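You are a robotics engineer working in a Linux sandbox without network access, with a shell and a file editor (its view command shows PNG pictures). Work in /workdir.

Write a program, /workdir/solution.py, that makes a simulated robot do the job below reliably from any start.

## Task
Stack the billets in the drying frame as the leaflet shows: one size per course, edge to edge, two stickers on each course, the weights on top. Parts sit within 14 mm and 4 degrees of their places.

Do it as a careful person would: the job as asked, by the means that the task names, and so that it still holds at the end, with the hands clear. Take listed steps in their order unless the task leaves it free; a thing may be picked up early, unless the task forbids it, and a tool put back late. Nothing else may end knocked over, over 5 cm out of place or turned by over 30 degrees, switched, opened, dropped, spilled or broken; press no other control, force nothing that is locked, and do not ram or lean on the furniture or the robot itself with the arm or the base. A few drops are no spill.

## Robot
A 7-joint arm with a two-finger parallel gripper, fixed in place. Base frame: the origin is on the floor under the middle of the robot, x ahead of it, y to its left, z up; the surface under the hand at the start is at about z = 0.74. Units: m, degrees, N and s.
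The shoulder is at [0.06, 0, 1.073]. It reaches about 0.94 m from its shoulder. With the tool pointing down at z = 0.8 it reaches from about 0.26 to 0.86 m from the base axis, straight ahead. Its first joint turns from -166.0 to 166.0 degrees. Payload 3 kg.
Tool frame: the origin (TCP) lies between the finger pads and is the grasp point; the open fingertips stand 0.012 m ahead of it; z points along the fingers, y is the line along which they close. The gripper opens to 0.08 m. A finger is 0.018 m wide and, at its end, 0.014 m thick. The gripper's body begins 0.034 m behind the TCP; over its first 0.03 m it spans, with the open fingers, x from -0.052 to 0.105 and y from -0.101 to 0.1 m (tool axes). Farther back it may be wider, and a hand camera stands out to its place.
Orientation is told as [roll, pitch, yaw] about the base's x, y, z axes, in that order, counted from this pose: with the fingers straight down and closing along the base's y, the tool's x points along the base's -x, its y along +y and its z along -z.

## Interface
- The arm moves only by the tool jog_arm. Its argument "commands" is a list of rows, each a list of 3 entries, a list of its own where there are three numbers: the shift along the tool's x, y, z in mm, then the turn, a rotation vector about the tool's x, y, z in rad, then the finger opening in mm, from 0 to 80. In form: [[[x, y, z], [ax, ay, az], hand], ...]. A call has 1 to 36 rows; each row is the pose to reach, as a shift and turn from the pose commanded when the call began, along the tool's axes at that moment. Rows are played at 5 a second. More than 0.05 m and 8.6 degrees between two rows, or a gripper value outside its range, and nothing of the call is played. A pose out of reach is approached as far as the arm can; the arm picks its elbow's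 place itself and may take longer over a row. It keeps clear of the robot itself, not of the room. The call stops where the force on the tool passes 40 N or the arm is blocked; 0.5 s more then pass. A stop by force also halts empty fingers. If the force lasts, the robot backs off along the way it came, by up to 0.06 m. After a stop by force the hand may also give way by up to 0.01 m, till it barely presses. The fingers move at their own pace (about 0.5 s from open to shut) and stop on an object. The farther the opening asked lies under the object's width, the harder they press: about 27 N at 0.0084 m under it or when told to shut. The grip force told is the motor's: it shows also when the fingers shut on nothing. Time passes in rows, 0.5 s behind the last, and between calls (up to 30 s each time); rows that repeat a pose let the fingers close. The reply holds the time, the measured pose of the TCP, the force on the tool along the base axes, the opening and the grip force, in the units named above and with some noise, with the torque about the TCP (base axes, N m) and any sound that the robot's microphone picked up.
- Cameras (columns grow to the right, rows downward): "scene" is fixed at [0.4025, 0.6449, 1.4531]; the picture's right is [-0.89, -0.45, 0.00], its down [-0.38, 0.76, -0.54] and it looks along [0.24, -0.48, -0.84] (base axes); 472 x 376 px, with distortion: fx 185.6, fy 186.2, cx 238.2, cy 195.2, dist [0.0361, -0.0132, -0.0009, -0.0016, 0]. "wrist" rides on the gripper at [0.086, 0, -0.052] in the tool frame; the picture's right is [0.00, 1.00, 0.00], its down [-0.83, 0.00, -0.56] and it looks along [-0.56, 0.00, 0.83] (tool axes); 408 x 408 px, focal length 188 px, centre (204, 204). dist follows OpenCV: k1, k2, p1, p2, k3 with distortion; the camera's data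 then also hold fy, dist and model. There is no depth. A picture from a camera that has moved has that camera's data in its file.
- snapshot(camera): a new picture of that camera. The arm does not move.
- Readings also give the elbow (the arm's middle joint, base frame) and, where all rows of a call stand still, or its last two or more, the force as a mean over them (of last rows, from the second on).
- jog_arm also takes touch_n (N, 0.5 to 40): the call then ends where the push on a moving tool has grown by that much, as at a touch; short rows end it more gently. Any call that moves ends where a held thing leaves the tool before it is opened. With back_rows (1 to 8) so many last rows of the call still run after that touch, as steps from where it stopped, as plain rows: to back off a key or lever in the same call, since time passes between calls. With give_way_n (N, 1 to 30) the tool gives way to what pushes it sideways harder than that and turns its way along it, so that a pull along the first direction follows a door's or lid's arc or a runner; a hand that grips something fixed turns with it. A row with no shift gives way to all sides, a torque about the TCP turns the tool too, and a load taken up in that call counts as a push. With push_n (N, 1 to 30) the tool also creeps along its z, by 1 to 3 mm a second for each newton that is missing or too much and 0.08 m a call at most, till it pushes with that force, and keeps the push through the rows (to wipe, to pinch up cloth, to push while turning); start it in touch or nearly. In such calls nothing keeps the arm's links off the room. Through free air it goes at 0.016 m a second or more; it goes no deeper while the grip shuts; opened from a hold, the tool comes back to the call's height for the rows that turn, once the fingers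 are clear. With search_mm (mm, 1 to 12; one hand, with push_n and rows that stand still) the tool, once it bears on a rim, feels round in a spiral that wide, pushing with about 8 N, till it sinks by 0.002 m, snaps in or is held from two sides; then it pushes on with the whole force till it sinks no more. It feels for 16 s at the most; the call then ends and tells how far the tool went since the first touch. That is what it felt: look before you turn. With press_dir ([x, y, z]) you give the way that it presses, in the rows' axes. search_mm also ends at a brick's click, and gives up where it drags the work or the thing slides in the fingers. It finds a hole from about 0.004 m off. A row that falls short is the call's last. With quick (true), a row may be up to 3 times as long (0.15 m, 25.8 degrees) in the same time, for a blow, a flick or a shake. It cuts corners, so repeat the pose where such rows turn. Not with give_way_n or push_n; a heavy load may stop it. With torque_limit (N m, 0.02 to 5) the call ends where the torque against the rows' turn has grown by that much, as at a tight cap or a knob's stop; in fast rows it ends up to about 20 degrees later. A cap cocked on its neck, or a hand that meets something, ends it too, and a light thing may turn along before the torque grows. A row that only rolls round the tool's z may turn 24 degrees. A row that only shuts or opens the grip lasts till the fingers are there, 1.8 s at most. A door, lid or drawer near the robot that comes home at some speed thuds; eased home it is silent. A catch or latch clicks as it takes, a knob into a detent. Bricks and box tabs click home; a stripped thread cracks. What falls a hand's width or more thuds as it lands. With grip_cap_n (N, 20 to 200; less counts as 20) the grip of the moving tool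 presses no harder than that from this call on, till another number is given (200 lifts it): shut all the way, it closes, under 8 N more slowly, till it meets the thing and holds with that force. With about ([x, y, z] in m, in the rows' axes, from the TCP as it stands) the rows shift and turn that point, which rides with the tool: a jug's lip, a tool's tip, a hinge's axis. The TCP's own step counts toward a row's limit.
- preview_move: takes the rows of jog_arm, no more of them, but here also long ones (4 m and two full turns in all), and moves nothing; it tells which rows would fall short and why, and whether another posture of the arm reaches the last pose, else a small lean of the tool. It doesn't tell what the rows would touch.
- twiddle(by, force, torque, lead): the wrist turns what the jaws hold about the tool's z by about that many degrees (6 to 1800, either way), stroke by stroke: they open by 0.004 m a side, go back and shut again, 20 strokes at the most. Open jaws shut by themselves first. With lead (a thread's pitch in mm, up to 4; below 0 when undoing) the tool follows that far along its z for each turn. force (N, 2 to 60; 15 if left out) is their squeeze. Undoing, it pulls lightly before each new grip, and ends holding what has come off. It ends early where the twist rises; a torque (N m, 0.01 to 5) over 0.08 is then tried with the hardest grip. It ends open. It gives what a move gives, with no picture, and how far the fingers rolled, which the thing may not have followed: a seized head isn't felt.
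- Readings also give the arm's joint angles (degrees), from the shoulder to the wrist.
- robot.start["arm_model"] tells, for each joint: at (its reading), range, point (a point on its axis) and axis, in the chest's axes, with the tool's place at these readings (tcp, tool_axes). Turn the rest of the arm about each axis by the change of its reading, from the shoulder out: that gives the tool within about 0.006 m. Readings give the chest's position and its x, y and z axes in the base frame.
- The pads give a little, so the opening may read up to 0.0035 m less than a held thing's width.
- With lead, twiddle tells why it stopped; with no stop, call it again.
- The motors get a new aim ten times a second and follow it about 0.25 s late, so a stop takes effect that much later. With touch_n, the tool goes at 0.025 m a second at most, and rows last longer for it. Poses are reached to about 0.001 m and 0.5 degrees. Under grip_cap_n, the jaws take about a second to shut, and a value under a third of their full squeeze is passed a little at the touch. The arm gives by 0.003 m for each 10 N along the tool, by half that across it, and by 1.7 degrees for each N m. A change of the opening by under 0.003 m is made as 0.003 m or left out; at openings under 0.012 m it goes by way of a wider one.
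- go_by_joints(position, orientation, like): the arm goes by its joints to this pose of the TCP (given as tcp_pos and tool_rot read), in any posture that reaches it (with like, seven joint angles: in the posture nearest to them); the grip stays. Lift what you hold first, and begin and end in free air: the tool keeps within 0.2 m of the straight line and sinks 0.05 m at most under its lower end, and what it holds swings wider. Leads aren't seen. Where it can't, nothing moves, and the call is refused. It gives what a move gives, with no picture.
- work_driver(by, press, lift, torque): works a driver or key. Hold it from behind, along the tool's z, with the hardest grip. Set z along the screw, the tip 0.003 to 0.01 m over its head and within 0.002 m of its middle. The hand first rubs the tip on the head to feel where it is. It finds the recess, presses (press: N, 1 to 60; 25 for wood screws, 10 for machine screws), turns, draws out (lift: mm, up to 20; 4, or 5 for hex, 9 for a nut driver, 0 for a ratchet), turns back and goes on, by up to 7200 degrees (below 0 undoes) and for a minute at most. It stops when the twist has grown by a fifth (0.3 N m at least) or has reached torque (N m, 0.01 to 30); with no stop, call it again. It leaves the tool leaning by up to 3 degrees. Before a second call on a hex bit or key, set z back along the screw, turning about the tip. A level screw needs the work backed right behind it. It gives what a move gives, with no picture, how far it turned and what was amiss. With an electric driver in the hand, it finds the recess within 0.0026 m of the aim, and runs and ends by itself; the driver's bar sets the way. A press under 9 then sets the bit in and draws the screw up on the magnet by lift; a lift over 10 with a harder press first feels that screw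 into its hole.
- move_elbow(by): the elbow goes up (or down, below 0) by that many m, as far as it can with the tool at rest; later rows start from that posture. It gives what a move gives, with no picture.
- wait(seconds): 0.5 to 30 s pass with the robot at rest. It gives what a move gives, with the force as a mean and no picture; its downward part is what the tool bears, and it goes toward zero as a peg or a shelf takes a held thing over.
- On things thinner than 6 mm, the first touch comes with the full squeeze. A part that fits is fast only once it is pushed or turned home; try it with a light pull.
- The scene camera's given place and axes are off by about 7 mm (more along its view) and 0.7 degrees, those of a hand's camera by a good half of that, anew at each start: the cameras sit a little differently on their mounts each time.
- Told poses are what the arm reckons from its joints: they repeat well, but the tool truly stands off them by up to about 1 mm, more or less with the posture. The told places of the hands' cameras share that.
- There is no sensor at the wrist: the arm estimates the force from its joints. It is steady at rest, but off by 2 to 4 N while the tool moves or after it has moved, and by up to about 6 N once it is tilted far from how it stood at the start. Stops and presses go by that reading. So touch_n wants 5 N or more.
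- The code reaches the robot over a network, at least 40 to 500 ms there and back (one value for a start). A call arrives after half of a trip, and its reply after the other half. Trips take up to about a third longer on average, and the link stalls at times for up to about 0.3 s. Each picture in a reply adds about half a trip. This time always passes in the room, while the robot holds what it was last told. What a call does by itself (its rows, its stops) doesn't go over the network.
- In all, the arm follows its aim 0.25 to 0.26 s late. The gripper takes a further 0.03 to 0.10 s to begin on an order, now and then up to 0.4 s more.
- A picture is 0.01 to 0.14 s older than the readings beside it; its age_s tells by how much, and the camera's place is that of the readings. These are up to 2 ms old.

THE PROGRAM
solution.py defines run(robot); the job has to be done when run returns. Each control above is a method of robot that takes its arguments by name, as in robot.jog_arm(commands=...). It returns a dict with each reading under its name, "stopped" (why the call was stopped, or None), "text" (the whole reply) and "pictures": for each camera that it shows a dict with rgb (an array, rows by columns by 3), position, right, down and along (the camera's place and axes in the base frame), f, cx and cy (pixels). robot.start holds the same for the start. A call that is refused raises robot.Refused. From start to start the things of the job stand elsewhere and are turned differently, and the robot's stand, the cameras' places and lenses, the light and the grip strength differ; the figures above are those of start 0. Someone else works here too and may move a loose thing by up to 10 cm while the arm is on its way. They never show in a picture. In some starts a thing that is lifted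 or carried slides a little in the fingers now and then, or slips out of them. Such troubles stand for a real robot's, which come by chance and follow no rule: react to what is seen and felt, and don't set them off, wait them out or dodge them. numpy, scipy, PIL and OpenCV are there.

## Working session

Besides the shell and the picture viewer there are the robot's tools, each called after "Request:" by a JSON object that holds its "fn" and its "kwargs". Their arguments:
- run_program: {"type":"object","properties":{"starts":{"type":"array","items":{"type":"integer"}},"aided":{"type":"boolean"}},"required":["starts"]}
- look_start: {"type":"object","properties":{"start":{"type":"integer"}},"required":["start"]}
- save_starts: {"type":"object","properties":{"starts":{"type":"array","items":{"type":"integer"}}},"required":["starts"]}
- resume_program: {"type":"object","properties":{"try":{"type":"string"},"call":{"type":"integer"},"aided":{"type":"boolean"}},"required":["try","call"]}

Start 0 reads:
clock: 0.0
tcp_pos: [0.4212, 0.0194, 1.0974]
tool_rot: [0.0, -0.1, -0.1]
wrist_force: [0.0, 0.0, 0.0]
moment: [0.0, 0.0, 0.0]
finger_gap: 0.0801
gripper_force: 0.0
joint angles: [1.7, -34.7, 1.2, 147.9, 0.7, 66.7, 2.5]
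elbow: [-0.0519, -0.002, 1.38]
chest position: [-0.0, 0.0001, 1.073]
chest axes: [[1.0, 0.0, 0.0], [0.0, 1.0, 0.0], [0.0, 0.0, 1.0]]
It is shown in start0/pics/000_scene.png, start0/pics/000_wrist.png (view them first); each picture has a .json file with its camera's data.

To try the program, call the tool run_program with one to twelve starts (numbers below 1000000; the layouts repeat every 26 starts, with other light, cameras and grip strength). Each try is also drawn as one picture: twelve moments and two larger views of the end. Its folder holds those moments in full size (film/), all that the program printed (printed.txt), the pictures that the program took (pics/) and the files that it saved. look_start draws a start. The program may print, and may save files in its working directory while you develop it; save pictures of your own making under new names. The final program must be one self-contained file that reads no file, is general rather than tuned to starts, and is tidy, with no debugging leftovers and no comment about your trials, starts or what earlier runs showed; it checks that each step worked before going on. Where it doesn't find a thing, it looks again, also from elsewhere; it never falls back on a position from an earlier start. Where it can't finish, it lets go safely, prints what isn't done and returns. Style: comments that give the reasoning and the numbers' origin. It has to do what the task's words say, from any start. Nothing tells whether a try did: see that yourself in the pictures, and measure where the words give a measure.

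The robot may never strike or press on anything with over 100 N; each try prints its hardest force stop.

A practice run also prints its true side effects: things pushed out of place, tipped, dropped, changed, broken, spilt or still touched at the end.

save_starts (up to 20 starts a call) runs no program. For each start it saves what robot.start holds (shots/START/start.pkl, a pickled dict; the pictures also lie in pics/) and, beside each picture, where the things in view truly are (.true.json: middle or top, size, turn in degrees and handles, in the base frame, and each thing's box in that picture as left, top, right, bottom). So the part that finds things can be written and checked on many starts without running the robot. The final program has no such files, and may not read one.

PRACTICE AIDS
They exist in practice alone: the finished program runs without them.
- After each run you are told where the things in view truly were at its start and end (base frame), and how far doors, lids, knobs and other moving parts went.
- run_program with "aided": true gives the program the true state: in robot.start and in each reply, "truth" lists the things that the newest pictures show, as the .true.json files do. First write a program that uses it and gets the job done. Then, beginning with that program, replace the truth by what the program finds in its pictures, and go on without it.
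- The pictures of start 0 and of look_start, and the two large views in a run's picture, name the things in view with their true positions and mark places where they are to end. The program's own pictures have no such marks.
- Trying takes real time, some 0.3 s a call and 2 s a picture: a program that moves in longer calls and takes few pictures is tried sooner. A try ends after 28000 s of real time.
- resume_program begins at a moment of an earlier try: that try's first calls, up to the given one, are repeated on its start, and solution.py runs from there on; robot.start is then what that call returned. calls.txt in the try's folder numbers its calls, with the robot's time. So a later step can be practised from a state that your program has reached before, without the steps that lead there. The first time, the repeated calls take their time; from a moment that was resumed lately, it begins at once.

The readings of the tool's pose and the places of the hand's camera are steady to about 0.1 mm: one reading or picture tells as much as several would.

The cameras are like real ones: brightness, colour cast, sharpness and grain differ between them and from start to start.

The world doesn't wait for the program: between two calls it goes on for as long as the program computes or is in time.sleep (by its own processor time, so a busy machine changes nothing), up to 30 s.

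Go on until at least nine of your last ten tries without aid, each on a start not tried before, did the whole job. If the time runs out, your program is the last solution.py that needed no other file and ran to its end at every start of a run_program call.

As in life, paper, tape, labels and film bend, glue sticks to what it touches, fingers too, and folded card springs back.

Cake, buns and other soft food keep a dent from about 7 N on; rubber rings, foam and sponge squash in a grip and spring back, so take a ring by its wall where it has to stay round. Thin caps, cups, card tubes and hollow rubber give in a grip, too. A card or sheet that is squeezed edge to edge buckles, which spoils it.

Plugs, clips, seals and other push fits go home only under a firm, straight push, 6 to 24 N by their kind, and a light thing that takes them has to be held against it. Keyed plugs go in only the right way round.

```bash
cd /workdir; ls -laR . | head -50; cat start0/pics/*.json; nproc; free -g; python3 -V; python3 -c "import cv2, scipy, numpy; print(cv2.__version__, scipy.__version__, numpy.__version__)"
```

```text
.:
total 16
drwxr-xr-x  4 agent agent 4096 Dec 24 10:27 .
drwxr-xr-x 22 root  root  4096 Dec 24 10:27 ..
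drwxr-xr-x  2 agent agent 4096 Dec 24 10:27 pics
drwxr-xr-x  3 agent agent 4096 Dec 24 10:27 start0

./pics:
total 8
drwxr-xr-x 2 agent agent 4096 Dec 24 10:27 .
drwxr-xr-x 4 agent agent 4096 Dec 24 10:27 ..

./start0:
total 12
drwxr-xr-x 3 agent agent 4096 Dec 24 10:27 .
drwxr-xr-x 4 agent agent 4096 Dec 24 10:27 ..
drwxr-xr-x 2 agent agent 4096 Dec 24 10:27 pics

./start0/pics:
total 600
drwxr-xr-x 2 agent agent   4096 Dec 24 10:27 .
drwxr-xr-x 3 agent agent   4096 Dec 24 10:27 ..
-rw-r--r-- 1 agent agent    279 Jan  1  1970 000_scene.json
-rw-r--r-- 1 agent agent 310154 Jan  1  1970 000_scene.png
-rw-r--r-- 1 agent agent    195 Jan  1  1970 000_wrist.json
-rw-r--r-- 1 agent agent 286130 Jan  1  1970 000_wrist.png
{"position": [0.4025, 0.6449, 1.4531], "right": [-0.8946, -0.4469, 0.0], "down": [-0.3773, 0.7554, -0.5358], "along": [0.2394, -0.4793, -0.8444], "f": 185.6, "cx": 238.2, "cy": 195.2, "fy": 186.2, "dist": [0.0361, -0.0132, -0.0009, -0.0016, 0], "model": "radial", "age_s": 0.021}{"position": [0.3351, 0.0192, 1.1486], "right": [0.002, 1.0, -0.0012], "down": [0.8269, -0.001, 0.5624], "along": [0.5624, -0.0021, -0.8269], "f": 188.4, "cx": 204.0, "cy": 204.0, "age_s": 0.026}2
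               total        used        free      shared  buff/cache   available
Mem:               3           0           3           0           0           3
Swap:              0           0           0
Python 3.13.15
4.12.0 1.16.1 2.3.5
```

View /workdir/start0/pics/000_scene.png

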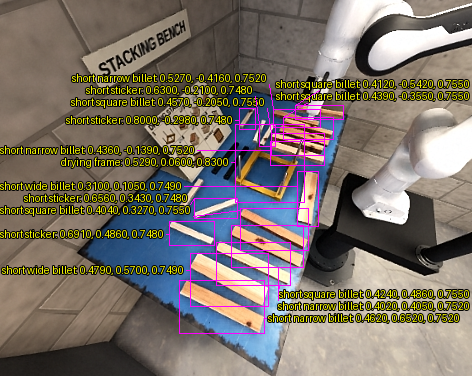

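View /workdir/start0/pics/000_wrist.png

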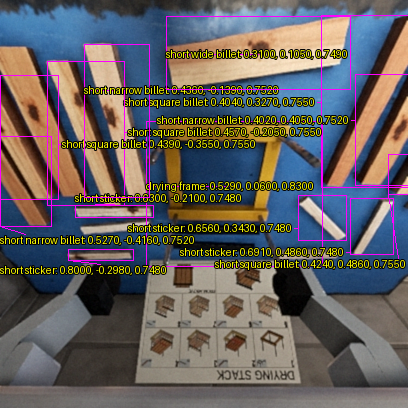

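Request:
{"fn": "save_starts", "kwargs": {"starts": [0,1,2,3,4,5,6,7,8,9,10,11,12,13,14,15,16,17,18,19]}}

```text
shots/0: start.pkl, pics/000_scene.true.json, pics/000_wrist.true.json
shots/1: start.pkl, pics/000_scene.true.json, pics/000_wrist.true.json
shots/2: start.pkl, pics/000_scene.true.json, pics/000_wrist.true.json
shots/3: start.pkl, pics/000_scene.true.json, pics/000_wrist.true.json
shots/4: start.pkl, pics/000_scene.true.json, pics/000_wrist.true.json
shots/5: start.pkl, pics/000_scene.true.json, pics/000_wrist.true.json
shots/6: start.pkl, pics/000_scene.true.json, pics/000_wrist.true.json
shots/7: start.pkl, pics/000_scene.true.json, pics/000_wrist.true.json
shots/8: start.pkl, pics/000_scene.true.json, pics/000_wrist.true.json
shots/9: start.pkl, pics/000_scene.true.json, pics/000_wrist.true.json
shots/10: start.pkl, pics/000_scene.true.json, pics/000_wrist.true.json
shots/11: start.pkl, pics/000_scene.true.json, pics/000_wrist.true.json
shots/12: start.pkl, pics/000_scene.true.json, pics/000_wrist.true.json
shots/13: start.pkl, pics/000_scene.true.json, pics/000_wrist.true.json
shots/14: start.pkl, pics/000_scene.true.json, pics/000_wrist.true.json
shots/15: start.pkl, pics/000_scene.true.json, pics/000_wrist.true.json
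shots/16: start.pkl, pics/000_scene.true.json, pics/000_wrist.true.json
shots/17: start.pkl, pics/000_scene.true.json, pics/000_wrist.true.json
shots/18: start.pkl, pics/000_scene.true.json, pics/000_wrist.true.json
shots/19: start.pkl, pics/000_scene.true.json, pics/000_wrist.true.json
```

Request:
{"fn": "save_starts", "kwargs": {"starts": [20,21,22,23,24,25]}}

```text
shots/20: start.pkl, pics/000_scene.true.json, pics/000_wrist.true.json
shots/21: start.pkl, pics/000_scene.true.json, pics/000_wrist.true.json
shots/22: start.pkl, pics/000_scene.true.json, pics/000_wrist.true.json
shots/23: start.pkl, pics/000_scene.true.json, pics/000_wrist.true.json
shots/24: start.pkl, pics/000_scene.true.json, pics/000_wrist.true.json
shots/25: start.pkl, pics/000_scene.true.json, pics/000_wrist.true.json
```

```bash
cd /workdir; ls -R shots/0; python3 -c "
import json,pickle
d=pickle.load(open('shots/0/start.pkl','rb'))
for k,v in d.items():
    if k!='pictures': print(k,':',v)
for c,p in d['pictures'].items():
    print(c,{k:(v if k!='rgb' else v.shape) for k,v in p.items()})
"; cat shots/0/pics/000_scene.true.json; echo; cat shots/0/pics/000_wrist.true.json
```

```text
shots/0:
pics
start.pkl

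shots/0/pics:
000_scene.json
000_scene.png
000_scene.true.json
000_wrist.json
000_wrist.png
000_wrist.true.json
stopped : None
text : clock: 0.0
tcp_pos: [0.4212, 0.0194, 1.0974]
tool_rot: [0.0, -0.1, -0.1]
wrist_force: [0.0, 0.0, 0.0]
moment: [0.0, 0.0, 0.0]
finger_gap: 0.0801
gripper_force: 0.0
joint angles: [1.7, -34.7, 1.2, 147.9, 0.7, 66.7, 2.5]
elbow: [-0.0519, -0.002, 1.38]
chest position: [-0.0, 0.0001, 1.073]
chest axes: [[1.0, 0.0, 0.0], [0.0, 1.0, 0.0], [0.0, 0.0, 1.0]]
clock : 0.0
tcp_pos : [0.4212, 0.0194, 1.0974]
tool_rot : [0.0, -0.1, -0.1]
wrist_force : [0.0, 0.0, 0.0]
moment : [0.0, 0.0, 0.0]
finger_gap : 0.0801
gripper_force : 0.0
joint angles : [1.7, -34.7, 1.2, 147.9, 0.7, 66.7, 2.5]
elbow : [-0.0519, -0.002, 1.38]
chest position : [-0.0, 0.0001, 1.073]
chest axes : [[1.0, 0.0, 0.0], [0.0, 1.0, 0.0], [0.0, 0.0, 1.0]]
arm_model : {'at': [1.71, -34.68, 1.23, 147.89, 0.72, 66.72, 2.53], 'range': [[-164.0, 164.0], [-99.0, 99.0], [-164.0, 164.0], [6.0, 174.0], [-164.0, 164.0], [-33.0, 179.0], [-209.0, 119.0]], 'point': [[0.06, 0.0, 0.0], [0.06, 0.0, 0.0], [-0.1197, -0.0054, 0.2599], [-0.052, -0.0016, 0.3068], [0.3331, 0.0158, 0.2312], [0.3331, 0.0158, 0.2312], [0.4211, 0.0195, 0.1243]], 'axis': [[0.0, 0.0, 1.0], [-0.0298, 0.9996, 0.0], [-0.5687, -0.017, 0.8224], [-0.0474, 0.9988, -0.0122], [0.9182, 0.0388, -0.3942], [-0.0425, 0.9991, -0.0006], [0.0012, -0.0005, -1.0]], 'slides': [False, False, False, False, False, False, False], 'tcp': [0.4212, 0.0194, 0.0243], 'tool_axes': [[-1.0, 0.0017, -0.0012], [0.0017, 1.0, -0.0005], [0.0012, -0.0005, -1.0]]}
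scene {'position': array([0.4025, 0.6449, 1.4531]), 'right': array([-0.8946, -0.4469,  0.    ]), 'down': array([-0.3773,  0.7554, -0.5358]), 'along': array([ 0.2394, -0.4793, -0.8444]), 'f': 185.6, 'cx': 238.2, 'cy': 195.2, 'fy': 186.2, 'dist': array([ 0.0361, -0.0132, -0.0009, -0.0016,  0.    ]), 'model': 'radial', 'age_s': 0.021, 'rgb': (376, 472, 3)}
wrist {'position': array([0.3351, 0.0192, 1.1486]), 'right': array([ 0.002 ,  1.    , -0.0012]), 'down': array([ 0.8269, -0.001 ,  0.5624]), 'along': array([ 0.5624, -0.0021, -0.8269]), 'f': 188.4, 'cx': 204.0, 'cy': 204.0, 'age_s': 0.026, 'rgb': (408, 408, 3)}
{"time_s": 0.0, "things": [{"name": "drying frame", "centre": [0.529, 0.06, 0.83], "size": [0.25, 0.23, 0.18], "yaw": -91.0, "tilt": 0, "foot_top_z": [0.74, 0.92], "box": [235, 124, 304, 202]}, {"name": "short square billet", "centre": [0.404, 0.327, 0.755], "size": [0.035, 0.28, 0.03], "yaw": -94.0, "tilt": 0, "foot_top_z": [0.74, 0.77], "box": [240, 208, 308, 250]}, {"name": "short square billet", "centre": [0.424, 0.486, 0.755], "size": [0.035, 0.28, 0.03], "yaw": -88.0, "tilt": 0, "foot_top_z": [0.74, 0.77], "box": [216, 242, 290, 285]}, {"name": "short square billet", "centre": [0.457, -0.205, 0.755], "size": [0.035, 0.28, 0.03], "yaw": -87.0, "tilt": 0, "foot_top_z": [0.74, 0.77], "box": [271, 133, 324, 155]}, {"name": "short square billet", "centre": [0.439, -0.355, 0.755], "size": [0.035, 0.28, 0.03], "yaw": -90.0, "tilt": 0, "foot_top_z": [0.74, 0.77], "box": [283, 117, 333, 139]}, {"name": "short square billet", "centre": [0.412, -0.542, 0.755], "size": [0.035, 0.28, 0.03], "yaw": -81.0, "tilt": 0, "foot_top_z": [0.74, 0.77], "box": [295, 105, 343, 119]}, {"name": "short sticker", "centre": [0.656, 0.343, 0.748], "size": [0.025, 0.192, 0.016], "yaw": 139.0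, "tilt": 0, "foot_top_z": [0.74, 0.756], "box": [194, 198, 237, 218]}, {"name": "short sticker", "centre": [0.63, -0.21, 0.748], "size": [0.025, 0.192, 0.016], "yaw": 1.0, "tilt": 0, "foot_top_z": [0.74, 0.756], "box": [259, 124, 275, 146]}, {"name": "short narrow billet", "centre": [0.402, 0.405, 0.752], "size": [0.044, 0.28, 0.024], "yaw": -90.0, "tilt": 0, "foot_top_z": [0.74, 0.764], "box": [231, 225, 303, 267]}, {"name": "short narrow billet", "centre": [0.462, 0.652, 0.752], "size": [0.044, 0.28, 0.024], "yaw": -86.0, "tilt": 0, "foot_top_z": [0.74, 0.764], "box": [179, 280, 264, 333]}, {"name": "short narrow billet", "centre": [0.436, -0.139, 0.752], "size": [0.044, 0.28, 0.024], "yaw": -88.0, "tilt": 0, "foot_top_z": [0.74, 0.764], "box": [270, 141, 324, 165]}, {"name": "short narrow billet", "centre": [0.527, -0.416, 0.752], "size": [0.044, 0.28, 0.024], "yaw": -91.0, "tilt": 0, "foot_top_z": [0.74, 0.764], "box": [273, 109, 320, 127]}, {"name": "short sticker", "centre": [0.691, 0.486, 0.748], "size": [0.025, 0.192, 0.016], "yaw": 93.0, "tilt": 0, "foot_top_z": [0.74, 0.756], "box": [169, 221, 214, 245]}, {"name": "short sticker", "centre": [0.8, -0.298, 0.748], "size": [0.025, 0.192, 0.016], "yaw": -177.0, "tilt": 0, "foot_top_z": [0.74, 0.756], "box": [239, 108, 255, 129]}, {"name": "short wide billet", "centre": [0.31, 0.105, 0.749], "size": [0.058, 0.28, 0.018], "yaw": 7.0, "tilt": 0, "foot_top_z": [0.74, 0.758], "box": [297, 171, 318, 226]}, {"name": "short wide billet", "centre": [0.479, 0.57, 0.749], "size": [0.058, 0.28, 0.018], "yaw": -89.0, "tilt": 0, "foot_top_z": [0.74, 0.758], "box": [190, 253, 268, 306]}]}
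{"time_s": 0.0, "things": [{"name": "drying frame", "centre": [0.529, 0.06, 0.83], "size": [0.25, 0.23, 0.18], "yaw": -91.0, "tilt": 0, "foot_top_z": [0.74, 0.92], "box": [146, 121, 322, 266]}, {"name": "short square billet", "centre": [0.404, 0.327, 0.755], "size": [0.035, 0.28, 0.03], "yaw": -94.0, "tilt": 0, "foot_top_z": [0.74, 0.77], "box": [321, 15, 408, 187]}, {"name": "short square billet", "centre": [0.424, 0.486, 0.755], "size": [0.035, 0.28, 0.03], "yaw": -88.0, "tilt": 0, "foot_top_z": [0.74, 0.77], "box": [388, 154, 408, 194]}, {"name": "short square billet", "centre": [0.457, -0.205, 0.755], "size": [0.035, 0.28, 0.03], "yaw": -87.0, "tilt": 0, "foot_top_z": [0.74, 0.77], "box": [47, 61, 124, 205]}, {"name": "short square billet", "centre": [0.439, -0.355, 0.755], "size": [0.035, 0.28, 0.03], "yaw": -90.0, "tilt": 0, "foot_top_z": [0.74, 0.77], "box": [0, 75, 58, 199]}, {"name": "short square billet", "centre": [0.412, -0.542, 0.755], "size": [0.035, 0.28, 0.03], "yaw": -81.0, "tilt": 0, "foot_top_z": [0.74, 0.77]}, {"name": "short sticker", "centre": [0.656, 0.343, 0.748], "size": [0.025, 0.192, 0.016], "yaw": 139.0, "tilt": 0, "foot_top_z": [0.74, 0.756], "box": [298, 195, 346, 240]}, {"name": "short sticker", "centre": [0.63, -0.21, 0.748], "size": [0.025, 0.192, 0.016], "yaw": 1.0, "tilt": 0, "foot_top_z": [0.74, 0.756], "box": [75, 205, 153, 217]}, {"name": "short narrow billet", "centre": [0.402, 0.405, 0.752], "size": [0.044, 0.28, 0.024], "yaw": -90.0, "tilt": 0, "foot_top_z": [0.74, 0.764], "box": [355, 74, 408, 185]}, {"name": "short narrow billet", "centre": [0.462, 0.652, 0.752], "size": [0.044, 0.28, 0.024], "yaw": -86.0, "tilt": 0, "foot_top_z": [0.74, 0.764]}, {"name": "short narrow billet", "centre": [0.436, -0.139, 0.752], "size": [0.044, 0.28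, 0.024], "yaw": -88.0, "tilt": 0, "foot_top_z": [0.74, 0.764], "box": [84, 44, 149, 197]}, {"name": "short narrow billet", "centre": [0.527, -0.416, 0.752], "size": [0.044, 0.28, 0.024], "yaw": -91.0, "tilt": 0, "foot_top_z": [0.74, 0.764], "box": [0, 136, 51, 226]}, {"name": "short sticker", "centre": [0.691, 0.486, 0.748], "size": [0.025, 0.192, 0.016], "yaw": 93.0, "tilt": 0, "foot_top_z": [0.74, 0.756], "box": [350, 198, 393, 254]}, {"name": "short sticker", "centre": [0.8, -0.298, 0.748], "size": [0.025, 0.192, 0.016], "yaw": -177.0, "tilt": 0, "foot_top_z": [0.74, 0.756], "box": [68, 249, 133, 260]}, {"name": "short wide billet", "centre": [0.31, 0.105, 0.749], "size": [0.058, 0.28, 0.018], "yaw": 7.0, "tilt": 0, "foot_top_z": [0.74, 0.758], "box": [166, 16, 350, 89]}, {"name": "short wide billet", "centre": [0.479, 0.57, 0.749], "size": [0.058, 0.28, 0.018], "yaw": -89.0, "tilt": 0, "foot_top_z": [0.74, 0.758]}]}
```

```bash
cd /workdir; mkdir -p v; python3 -c "
from PIL import Image
a=Image.open('shots/0/pics/000_scene.png'); a.resize((a.width*3,a.height*3),Image.LANCZOS).save('v/s0.png')
a=Image.open('shots/0/pics/000_wrist.png'); a.resize((a.width*3,a.height*3),Image.LANCZOS).rotate(180).save('v/w0.png')
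"
```

```text
(no output)
```

View /workdir/v/s0.png

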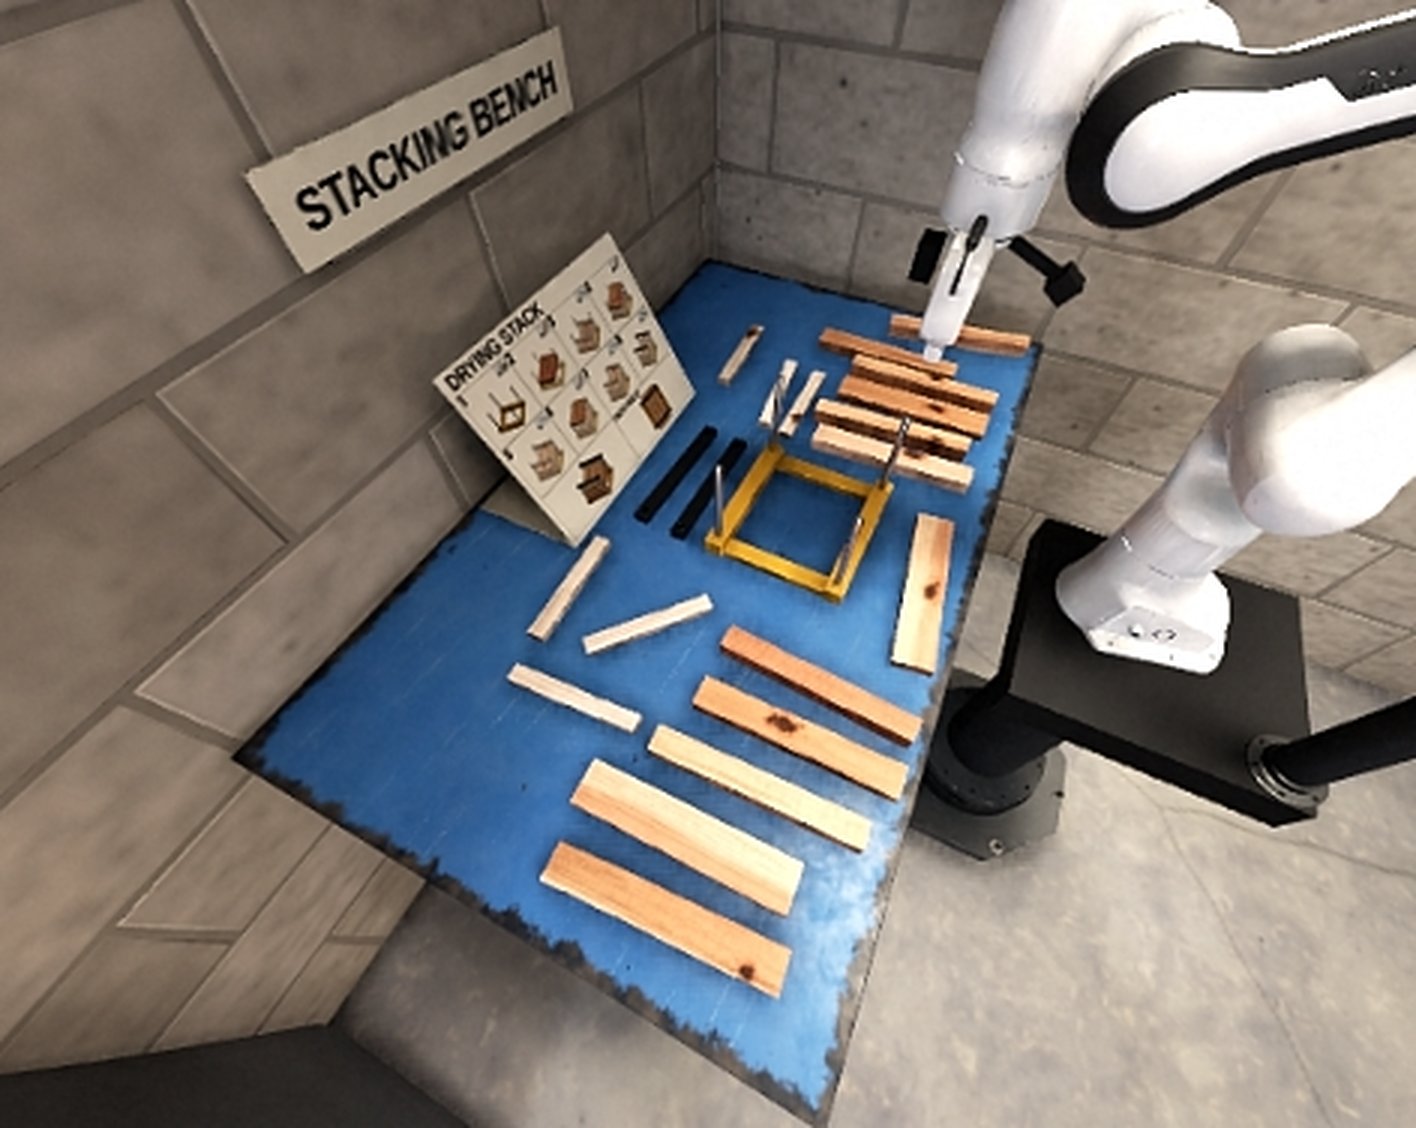

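View /workdir/v/w0.png

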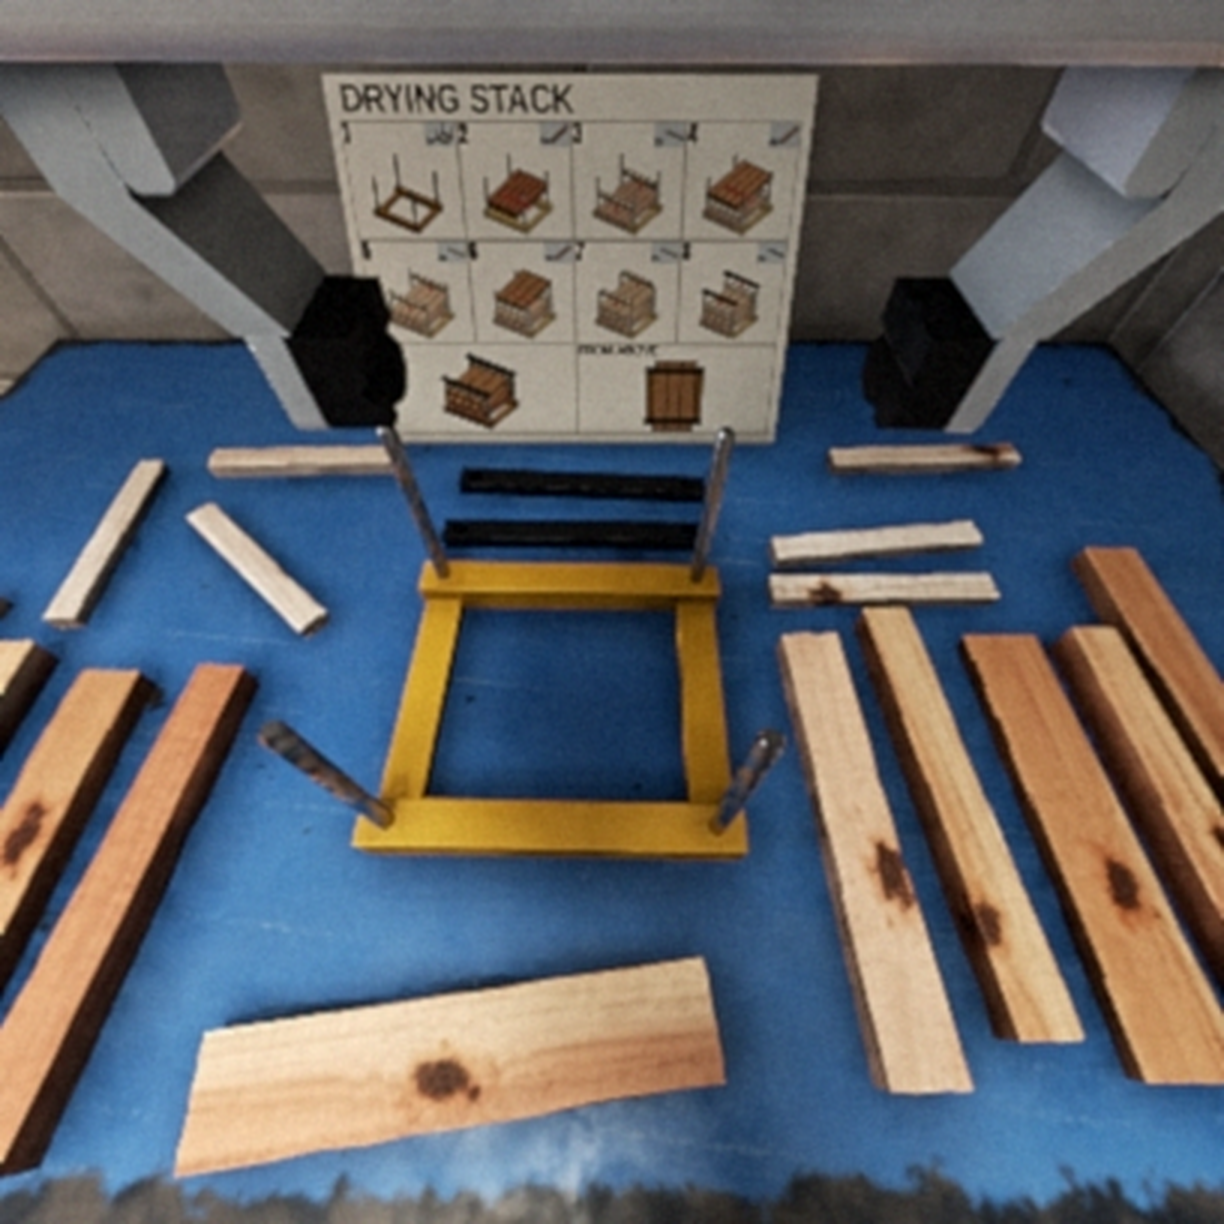

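```bash
cd /workdir; python3 -c "
from PIL import Image, ImageDraw
for k in range(0,26,6):
    W=Image.new('RGB',(472*3,376*2))
    for i in range(k,min(k+6,26)):
        a=Image.open(f'shots/{i}/pics/000_scene.png').convert('RGB'); ImageDraw.Draw(a).text((3,3),str(i),fill='red'); W.paste(a,(472*((i-k)%3),376*((i-k)//3)))
    W.save(f'v/ms{k}.png')
for k in range(0,26,12):
    W=Image.new('RGB',(408*4,408*3))
    for i in range(k,min(k+12,26)):
        a=Image.open(f'shots/{i}/pics/000_wrist.png').convert('RGB').rotate(180); ImageDraw.Draw(a).text((3,3),str(i),fill='red'); W.paste(a,(408*((i-k)%4),408*((i-k)//4)))
    W.save(f'v/mw{k}.png')
import json,collections,pickle
for i in range(26):
    t=json.load(open(f'shots/{i}/pics/000_scene.true.json'))['things']+json.load(open(f'shots/{i}/pics/000_wrist.true.json'))['things']
    u={(x['name'],tuple(x['centre'])):x for x in t}
    c=collections.Counter((x['name'],tuple(x['size'])) for x in u.values())
    d=pickle.load(open(f'shots/{i}/start.pkl','rb'))
    fr=[x for x in u.values() if 'frame' in x['name']]
    print(i,d['tcp_pos'],d['chest position'],[(f['centre'],f['yaw'],f['foot_top_z']) for f in fr],dict(c))
"
```

```text
0 [0.4212, 0.0194, 1.0974] [-0.0, 0.0001, 1.073] [([0.529, 0.06, 0.83], -91.0, [0.74, 0.92])] {('drying frame', (0.25, 0.23, 0.18)): 1, ('short square billet', (0.035, 0.28, 0.03)): 5, ('short sticker', (0.025, 0.192, 0.016)): 4, ('short narrow billet', (0.044, 0.28, 0.024)): 4, ('short wide billet', (0.058, 0.28, 0.018)): 2}
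1 [0.3976, 0.2459, 1.0592] [-0.0001, -0.0001, 1.073] [([0.488, 0.046, 0.83], -88.0, [0.74, 0.92])] {('drying frame', (0.25, 0.23, 0.18)): 1, ('short square billet', (0.035, 0.28, 0.03)): 5, ('short sticker', (0.025, 0.192, 0.016)): 4, ('short narrow billet', (0.044, 0.28, 0.024)): 4, ('short wide billet', (0.058, 0.28, 0.018)): 2}
2 [0.3917, 0.4001, 1.0203] [-0.0, -0.0002, 1.073] [([0.447, 0.249, 0.83], -53.0, [0.74, 0.92])] {('drying frame', (0.25, 0.23, 0.18)): 1, ('short square billet', (0.035, 0.28, 0.03)): 5, ('short sticker', (0.025, 0.192, 0.016)): 4, ('short narrow billet', (0.044, 0.28, 0.024)): 4, ('short wide billet', (0.058, 0.28, 0.018)): 2}
3 [0.5016, -0.1051, 1.035] [-0.0, 0.0, 1.0731] [([0.479, 0.009, 0.83], 175.0, [0.74, 0.92])] {('drying frame', (0.25, 0.23, 0.18)): 1, ('short square billet', (0.035, 0.28, 0.03)): 5, ('short sticker', (0.025, 0.192, 0.016)): 4, ('short narrow billet', (0.044, 0.28, 0.024)): 4, ('short wide billet', (0.058, 0.28, 0.018)): 2}
4 [0.3722, 0.418, 1.0105] [-0.0001, 0.0, 1.073] [([0.316, 0.39, 0.83], 45.0, [0.74, 0.92])] {('drying frame', (0.25, 0.23, 0.18)): 1, ('short square billet', (0.035, 0.28, 0.03)): 5, ('short sticker', (0.025, 0.192, 0.016)): 4, ('short narrow billet', (0.044, 0.28, 0.024)): 4, ('short wide billet', (0.058, 0.28, 0.018)): 2}
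5 [0.4796, 0.0717, 1.0821] [0.0002, 0.0, 1.073] [([0.422, -0.238, 0.83], -133.0, [0.74, 0.92])] {('drying frame', (0.25, 0.23, 0.18)): 1, ('short square billet', (0.035, 0.28, 0.03)): 5, ('short sticker', (0.025, 0.192, 0.016)): 4, ('short narrow billet', (0.044, 0.28, 0.024)): 4, ('short wide billet', (0.058, 0.28, 0.018)): 2}
6 [0.1712, 0.4527, 1.0179] [0.0001, -0.0001, 1.0731] [([0.505, 0.286, 0.83], -48.0, [0.74, 0.92])] {('drying frame', (0.25, 0.23, 0.18)): 1, ('short square billet', (0.035, 0.28, 0.03)): 5, ('short sticker', (0.025, 0.192, 0.016)): 4, ('short narrow billet', (0.044, 0.28, 0.024)): 4, ('short wide billet', (0.058, 0.28, 0.018)): 2}
7 [0.4018, 0.0834, 1.0658] [-0.0, -0.0, 1.0731] [([0.466, 0.045, 0.83], 173.0, [0.74, 0.92])] {('drying frame', (0.25, 0.23, 0.18)): 1, ('short square billet', (0.035, 0.28, 0.03)): 5, ('short sticker', (0.025, 0.192, 0.016)): 4, ('short narrow billet', (0.044, 0.28, 0.024)): 4, ('short wide billet', (0.058, 0.28, 0.018)): 2}
8 [0.4261, 0.0712, 1.06] [0.0, 0.0001, 1.0731] [([0.49, -0.038, 0.83], -89.0, [0.74, 0.92])] {('drying frame', (0.25, 0.23, 0.18)): 1, ('short square billet', (0.035, 0.28, 0.03)): 5, ('short sticker', (0.025, 0.192, 0.016)): 4, ('short narrow billet', (0.044, 0.28, 0.024)): 4, ('short wide billet', (0.058, 0.28, 0.018)): 2}
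9 [0.4759, -0.1438, 1.0999] [0.0001, -0.0001, 1.073] [([0.461, -0.246, 0.83], -140.0, [0.74, 0.92])] {('drying frame', (0.25, 0.23, 0.18)): 1, ('short square billet', (0.035, 0.28, 0.03)): 5, ('short sticker', (0.025, 0.192, 0.016)): 4, ('short narrow billet', (0.044, 0.28, 0.024)): 4, ('short wide billet', (0.058, 0.28, 0.018)): 2}
10 [0.3917, 0.1586, 1.0865] [-0.0, -0.0001, 1.073] [([0.518, 0.03, 0.83], -89.0, [0.74, 0.92])] {('drying frame', (0.25, 0.23, 0.18)): 1, ('short square billet', (0.035, 0.28, 0.03)): 5, ('short sticker', (0.025, 0.192, 0.016)): 4, ('short narrow billet', (0.044, 0.28, 0.024)): 4, ('short wide billet', (0.058, 0.28, 0.018)): 2}
11 [0.3381, 0.3477, 1.0879] [-0.0001, -0.0001, 1.0728] [([0.498, 0.078, 0.83], -6.0, [0.74, 0.92])] {('drying frame', (0.25, 0.23, 0.18)): 1, ('short square billet', (0.035, 0.28, 0.03)): 5, ('short sticker', (0.025, 0.192, 0.016)): 4, ('short narrow billet', (0.044, 0.28, 0.024)): 4, ('short wide billet', (0.058, 0.28, 0.018)): 2}
12 [0.1017, -0.5255, 1.0596] [-0.0002, 0.0, 1.0729] [([0.398, -0.327, 0.83], -34.0, [0.74, 0.92])] {('drying frame', (0.25, 0.23, 0.18)): 1, ('short square billet', (0.035, 0.28, 0.03)): 5, ('short sticker', (0.025, 0.192, 0.016)): 4, ('short narrow billet', (0.044, 0.28, 0.024)): 4, ('short wide billet', (0.058, 0.28, 0.018)): 2}
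13 [0.3537, 0.4341, 1.0949] [-0.0001, 0.0, 1.073] [([0.363, 0.309, 0.83], -129.0, [0.74, 0.92])] {('drying frame', (0.25, 0.23, 0.18)): 1, ('short square billet', (0.035, 0.28, 0.03)): 5, ('short sticker', (0.025, 0.192, 0.016)): 4, ('short narrow billet', (0.044, 0.28, 0.024)): 4, ('short wide billet', (0.058, 0.28, 0.018)): 2}
14 [0.4794, 0.0775, 1.014] [-0.0002, 0.0001, 1.0731] [([0.583, -0.001, 0.83], -86.0, [0.74, 0.92])] {('drying frame', (0.25, 0.23, 0.18)): 1, ('short square billet', (0.035, 0.28, 0.03)): 5, ('short sticker', (0.025, 0.192, 0.016)): 4, ('short narrow billet', (0.044, 0.28, 0.024)): 4, ('short wide billet', (0.058, 0.28, 0.018)): 2}
15 [0.4141, 0.2525, 1.0418] [-0.0001, 0.0, 1.073] [([0.496, 0.027, 0.83], 4.0, [0.74, 0.92])] {('drying frame', (0.25, 0.23, 0.18)): 1, ('short square billet', (0.035, 0.28, 0.03)): 5, ('short sticker', (0.025, 0.192, 0.016)): 4, ('short narrow billet', (0.044, 0.28, 0.024)): 4, ('short wide billet', (0.058, 0.28, 0.018)): 2}
16 [0.4485, -0.1855, 1.0685] [-0.0001, -0.0002, 1.0729] [([0.458, 0.093, 0.83], -180.0, [0.74, 0.92])] {('drying frame', (0.25, 0.23, 0.18)): 1, ('short square billet', (0.035, 0.28, 0.03)): 5, ('short sticker', (0.025, 0.192, 0.016)): 4, ('short narrow billet', (0.044, 0.28, 0.024)): 4, ('short wide billet', (0.058, 0.28, 0.018)): 2}
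17 [0.444, 0.3023, 1.0322] [-0.0001, 0.0001, 1.0729] [([0.499, 0.094, 0.83], -88.0, [0.74, 0.92])] {('drying frame', (0.25, 0.23, 0.18)): 1, ('short square billet', (0.035, 0.28, 0.03)): 5, ('short sticker', (0.025, 0.192, 0.016)): 4, ('short narrow billet', (0.044, 0.28, 0.024)): 4, ('short wide billet', (0.058, 0.28, 0.018)): 2}
18 [0.5091, 0.0275, 1.0091] [-0.0, -0.0, 1.0729] [([0.389, -0.211, 0.83], -43.0, [0.74, 0.92])] {('drying frame', (0.25, 0.23, 0.18)): 1, ('short square billet', (0.035, 0.28, 0.03)): 5, ('short sticker', (0.025, 0.192, 0.016)): 4, ('short narrow billet', (0.044, 0.28, 0.024)): 4, ('short wide billet', (0.058, 0.28, 0.018)): 2}
19 [0.4277, 0.2294, 1.0827] [-0.0001, 0.0001, 1.0729] [([0.382, -0.045, 0.83], -101.0, [0.74, 0.92])] {('drying frame', (0.25, 0.23, 0.18)): 1, ('short square billet', (0.035, 0.28, 0.03)): 5, ('short sticker', (0.025, 0.192, 0.016)): 4, ('short narrow billet', (0.044, 0.28, 0.024)): 4, ('short wide billet', (0.058, 0.28, 0.018)): 2}
20 [0.4184, 0.0981, 1.0034] [0.0, -0.0002, 1.0729] [([0.477, 0.027, 0.83], -90.0, [0.74, 0.92])] {('drying frame', (0.25, 0.23, 0.18)): 1, ('short square billet', (0.035, 0.28, 0.03)): 5, ('short sticker', (0.025, 0.192, 0.016)): 4, ('short narrow billet', (0.044, 0.28, 0.024)): 4, ('short wide billet', (0.058, 0.28, 0.018)): 2}
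21 [0.0803, 0.4776, 1.0912] [0.0, -0.0001, 1.0729] [([0.422, 0.356, 0.83], -44.0, [0.74, 0.92])] {('drying frame', (0.25, 0.23, 0.18)): 1, ('short square billet', (0.035, 0.28, 0.03)): 5, ('short sticker', (0.025, 0.192, 0.016)): 4, ('short narrow billet', (0.044, 0.28, 0.024)): 4, ('short wide billet', (0.058, 0.28, 0.018)): 2}
22 [0.3453, 0.4349, 1.0752] [-0.0001, -0.0002, 1.073] [([0.39, 0.326, 0.83], -41.0, [0.74, 0.92])] {('drying frame', (0.25, 0.23, 0.18)): 1, ('short square billet', (0.035, 0.28, 0.03)): 5, ('short sticker', (0.025, 0.192, 0.016)): 4, ('short narrow billet', (0.044, 0.28, 0.024)): 4, ('short wide billet', (0.058, 0.28, 0.018)): 2}
23 [0.4312, -0.2534, 0.9981] [-0.0001, -0.0001, 1.073] [([0.323, -0.288, 0.83], -139.0, [0.74, 0.92])] {('drying frame', (0.25, 0.23, 0.18)): 1, ('short square billet', (0.035, 0.28, 0.03)): 5, ('short sticker', (0.025, 0.192, 0.016)): 4, ('short narrow billet', (0.044, 0.28, 0.024)): 4, ('short wide billet', (0.058, 0.28, 0.018)): 2}
24 [0.3862, 0.294, 1.0016] [-0.0, 0.0, 1.0728] [([0.562, 0.1, 0.83], -94.0, [0.74, 0.92])] {('drying frame', (0.25, 0.23, 0.18)): 1, ('short square billet', (0.035, 0.28, 0.03)): 5, ('short sticker', (0.025, 0.192, 0.016)): 4, ('short narrow billet', (0.044, 0.28, 0.024)): 4, ('short wide billet', (0.058, 0.28, 0.018)): 2}
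25 [0.0645, 0.4875, 1.0315] [0.0, 0.0001, 1.0728] [([0.295, 0.322, 0.83], 135.0, [0.74, 0.92])] {('drying frame', (0.25, 0.23, 0.18)): 1, ('short square billet', (0.035, 0.28, 0.03)): 5, ('short sticker', (0.025, 0.192, 0.016)): 4, ('short narrow billet', (0.044, 0.28, 0.024)): 4, ('short wide billet', (0.058, 0.28, 0.018)): 2}
```

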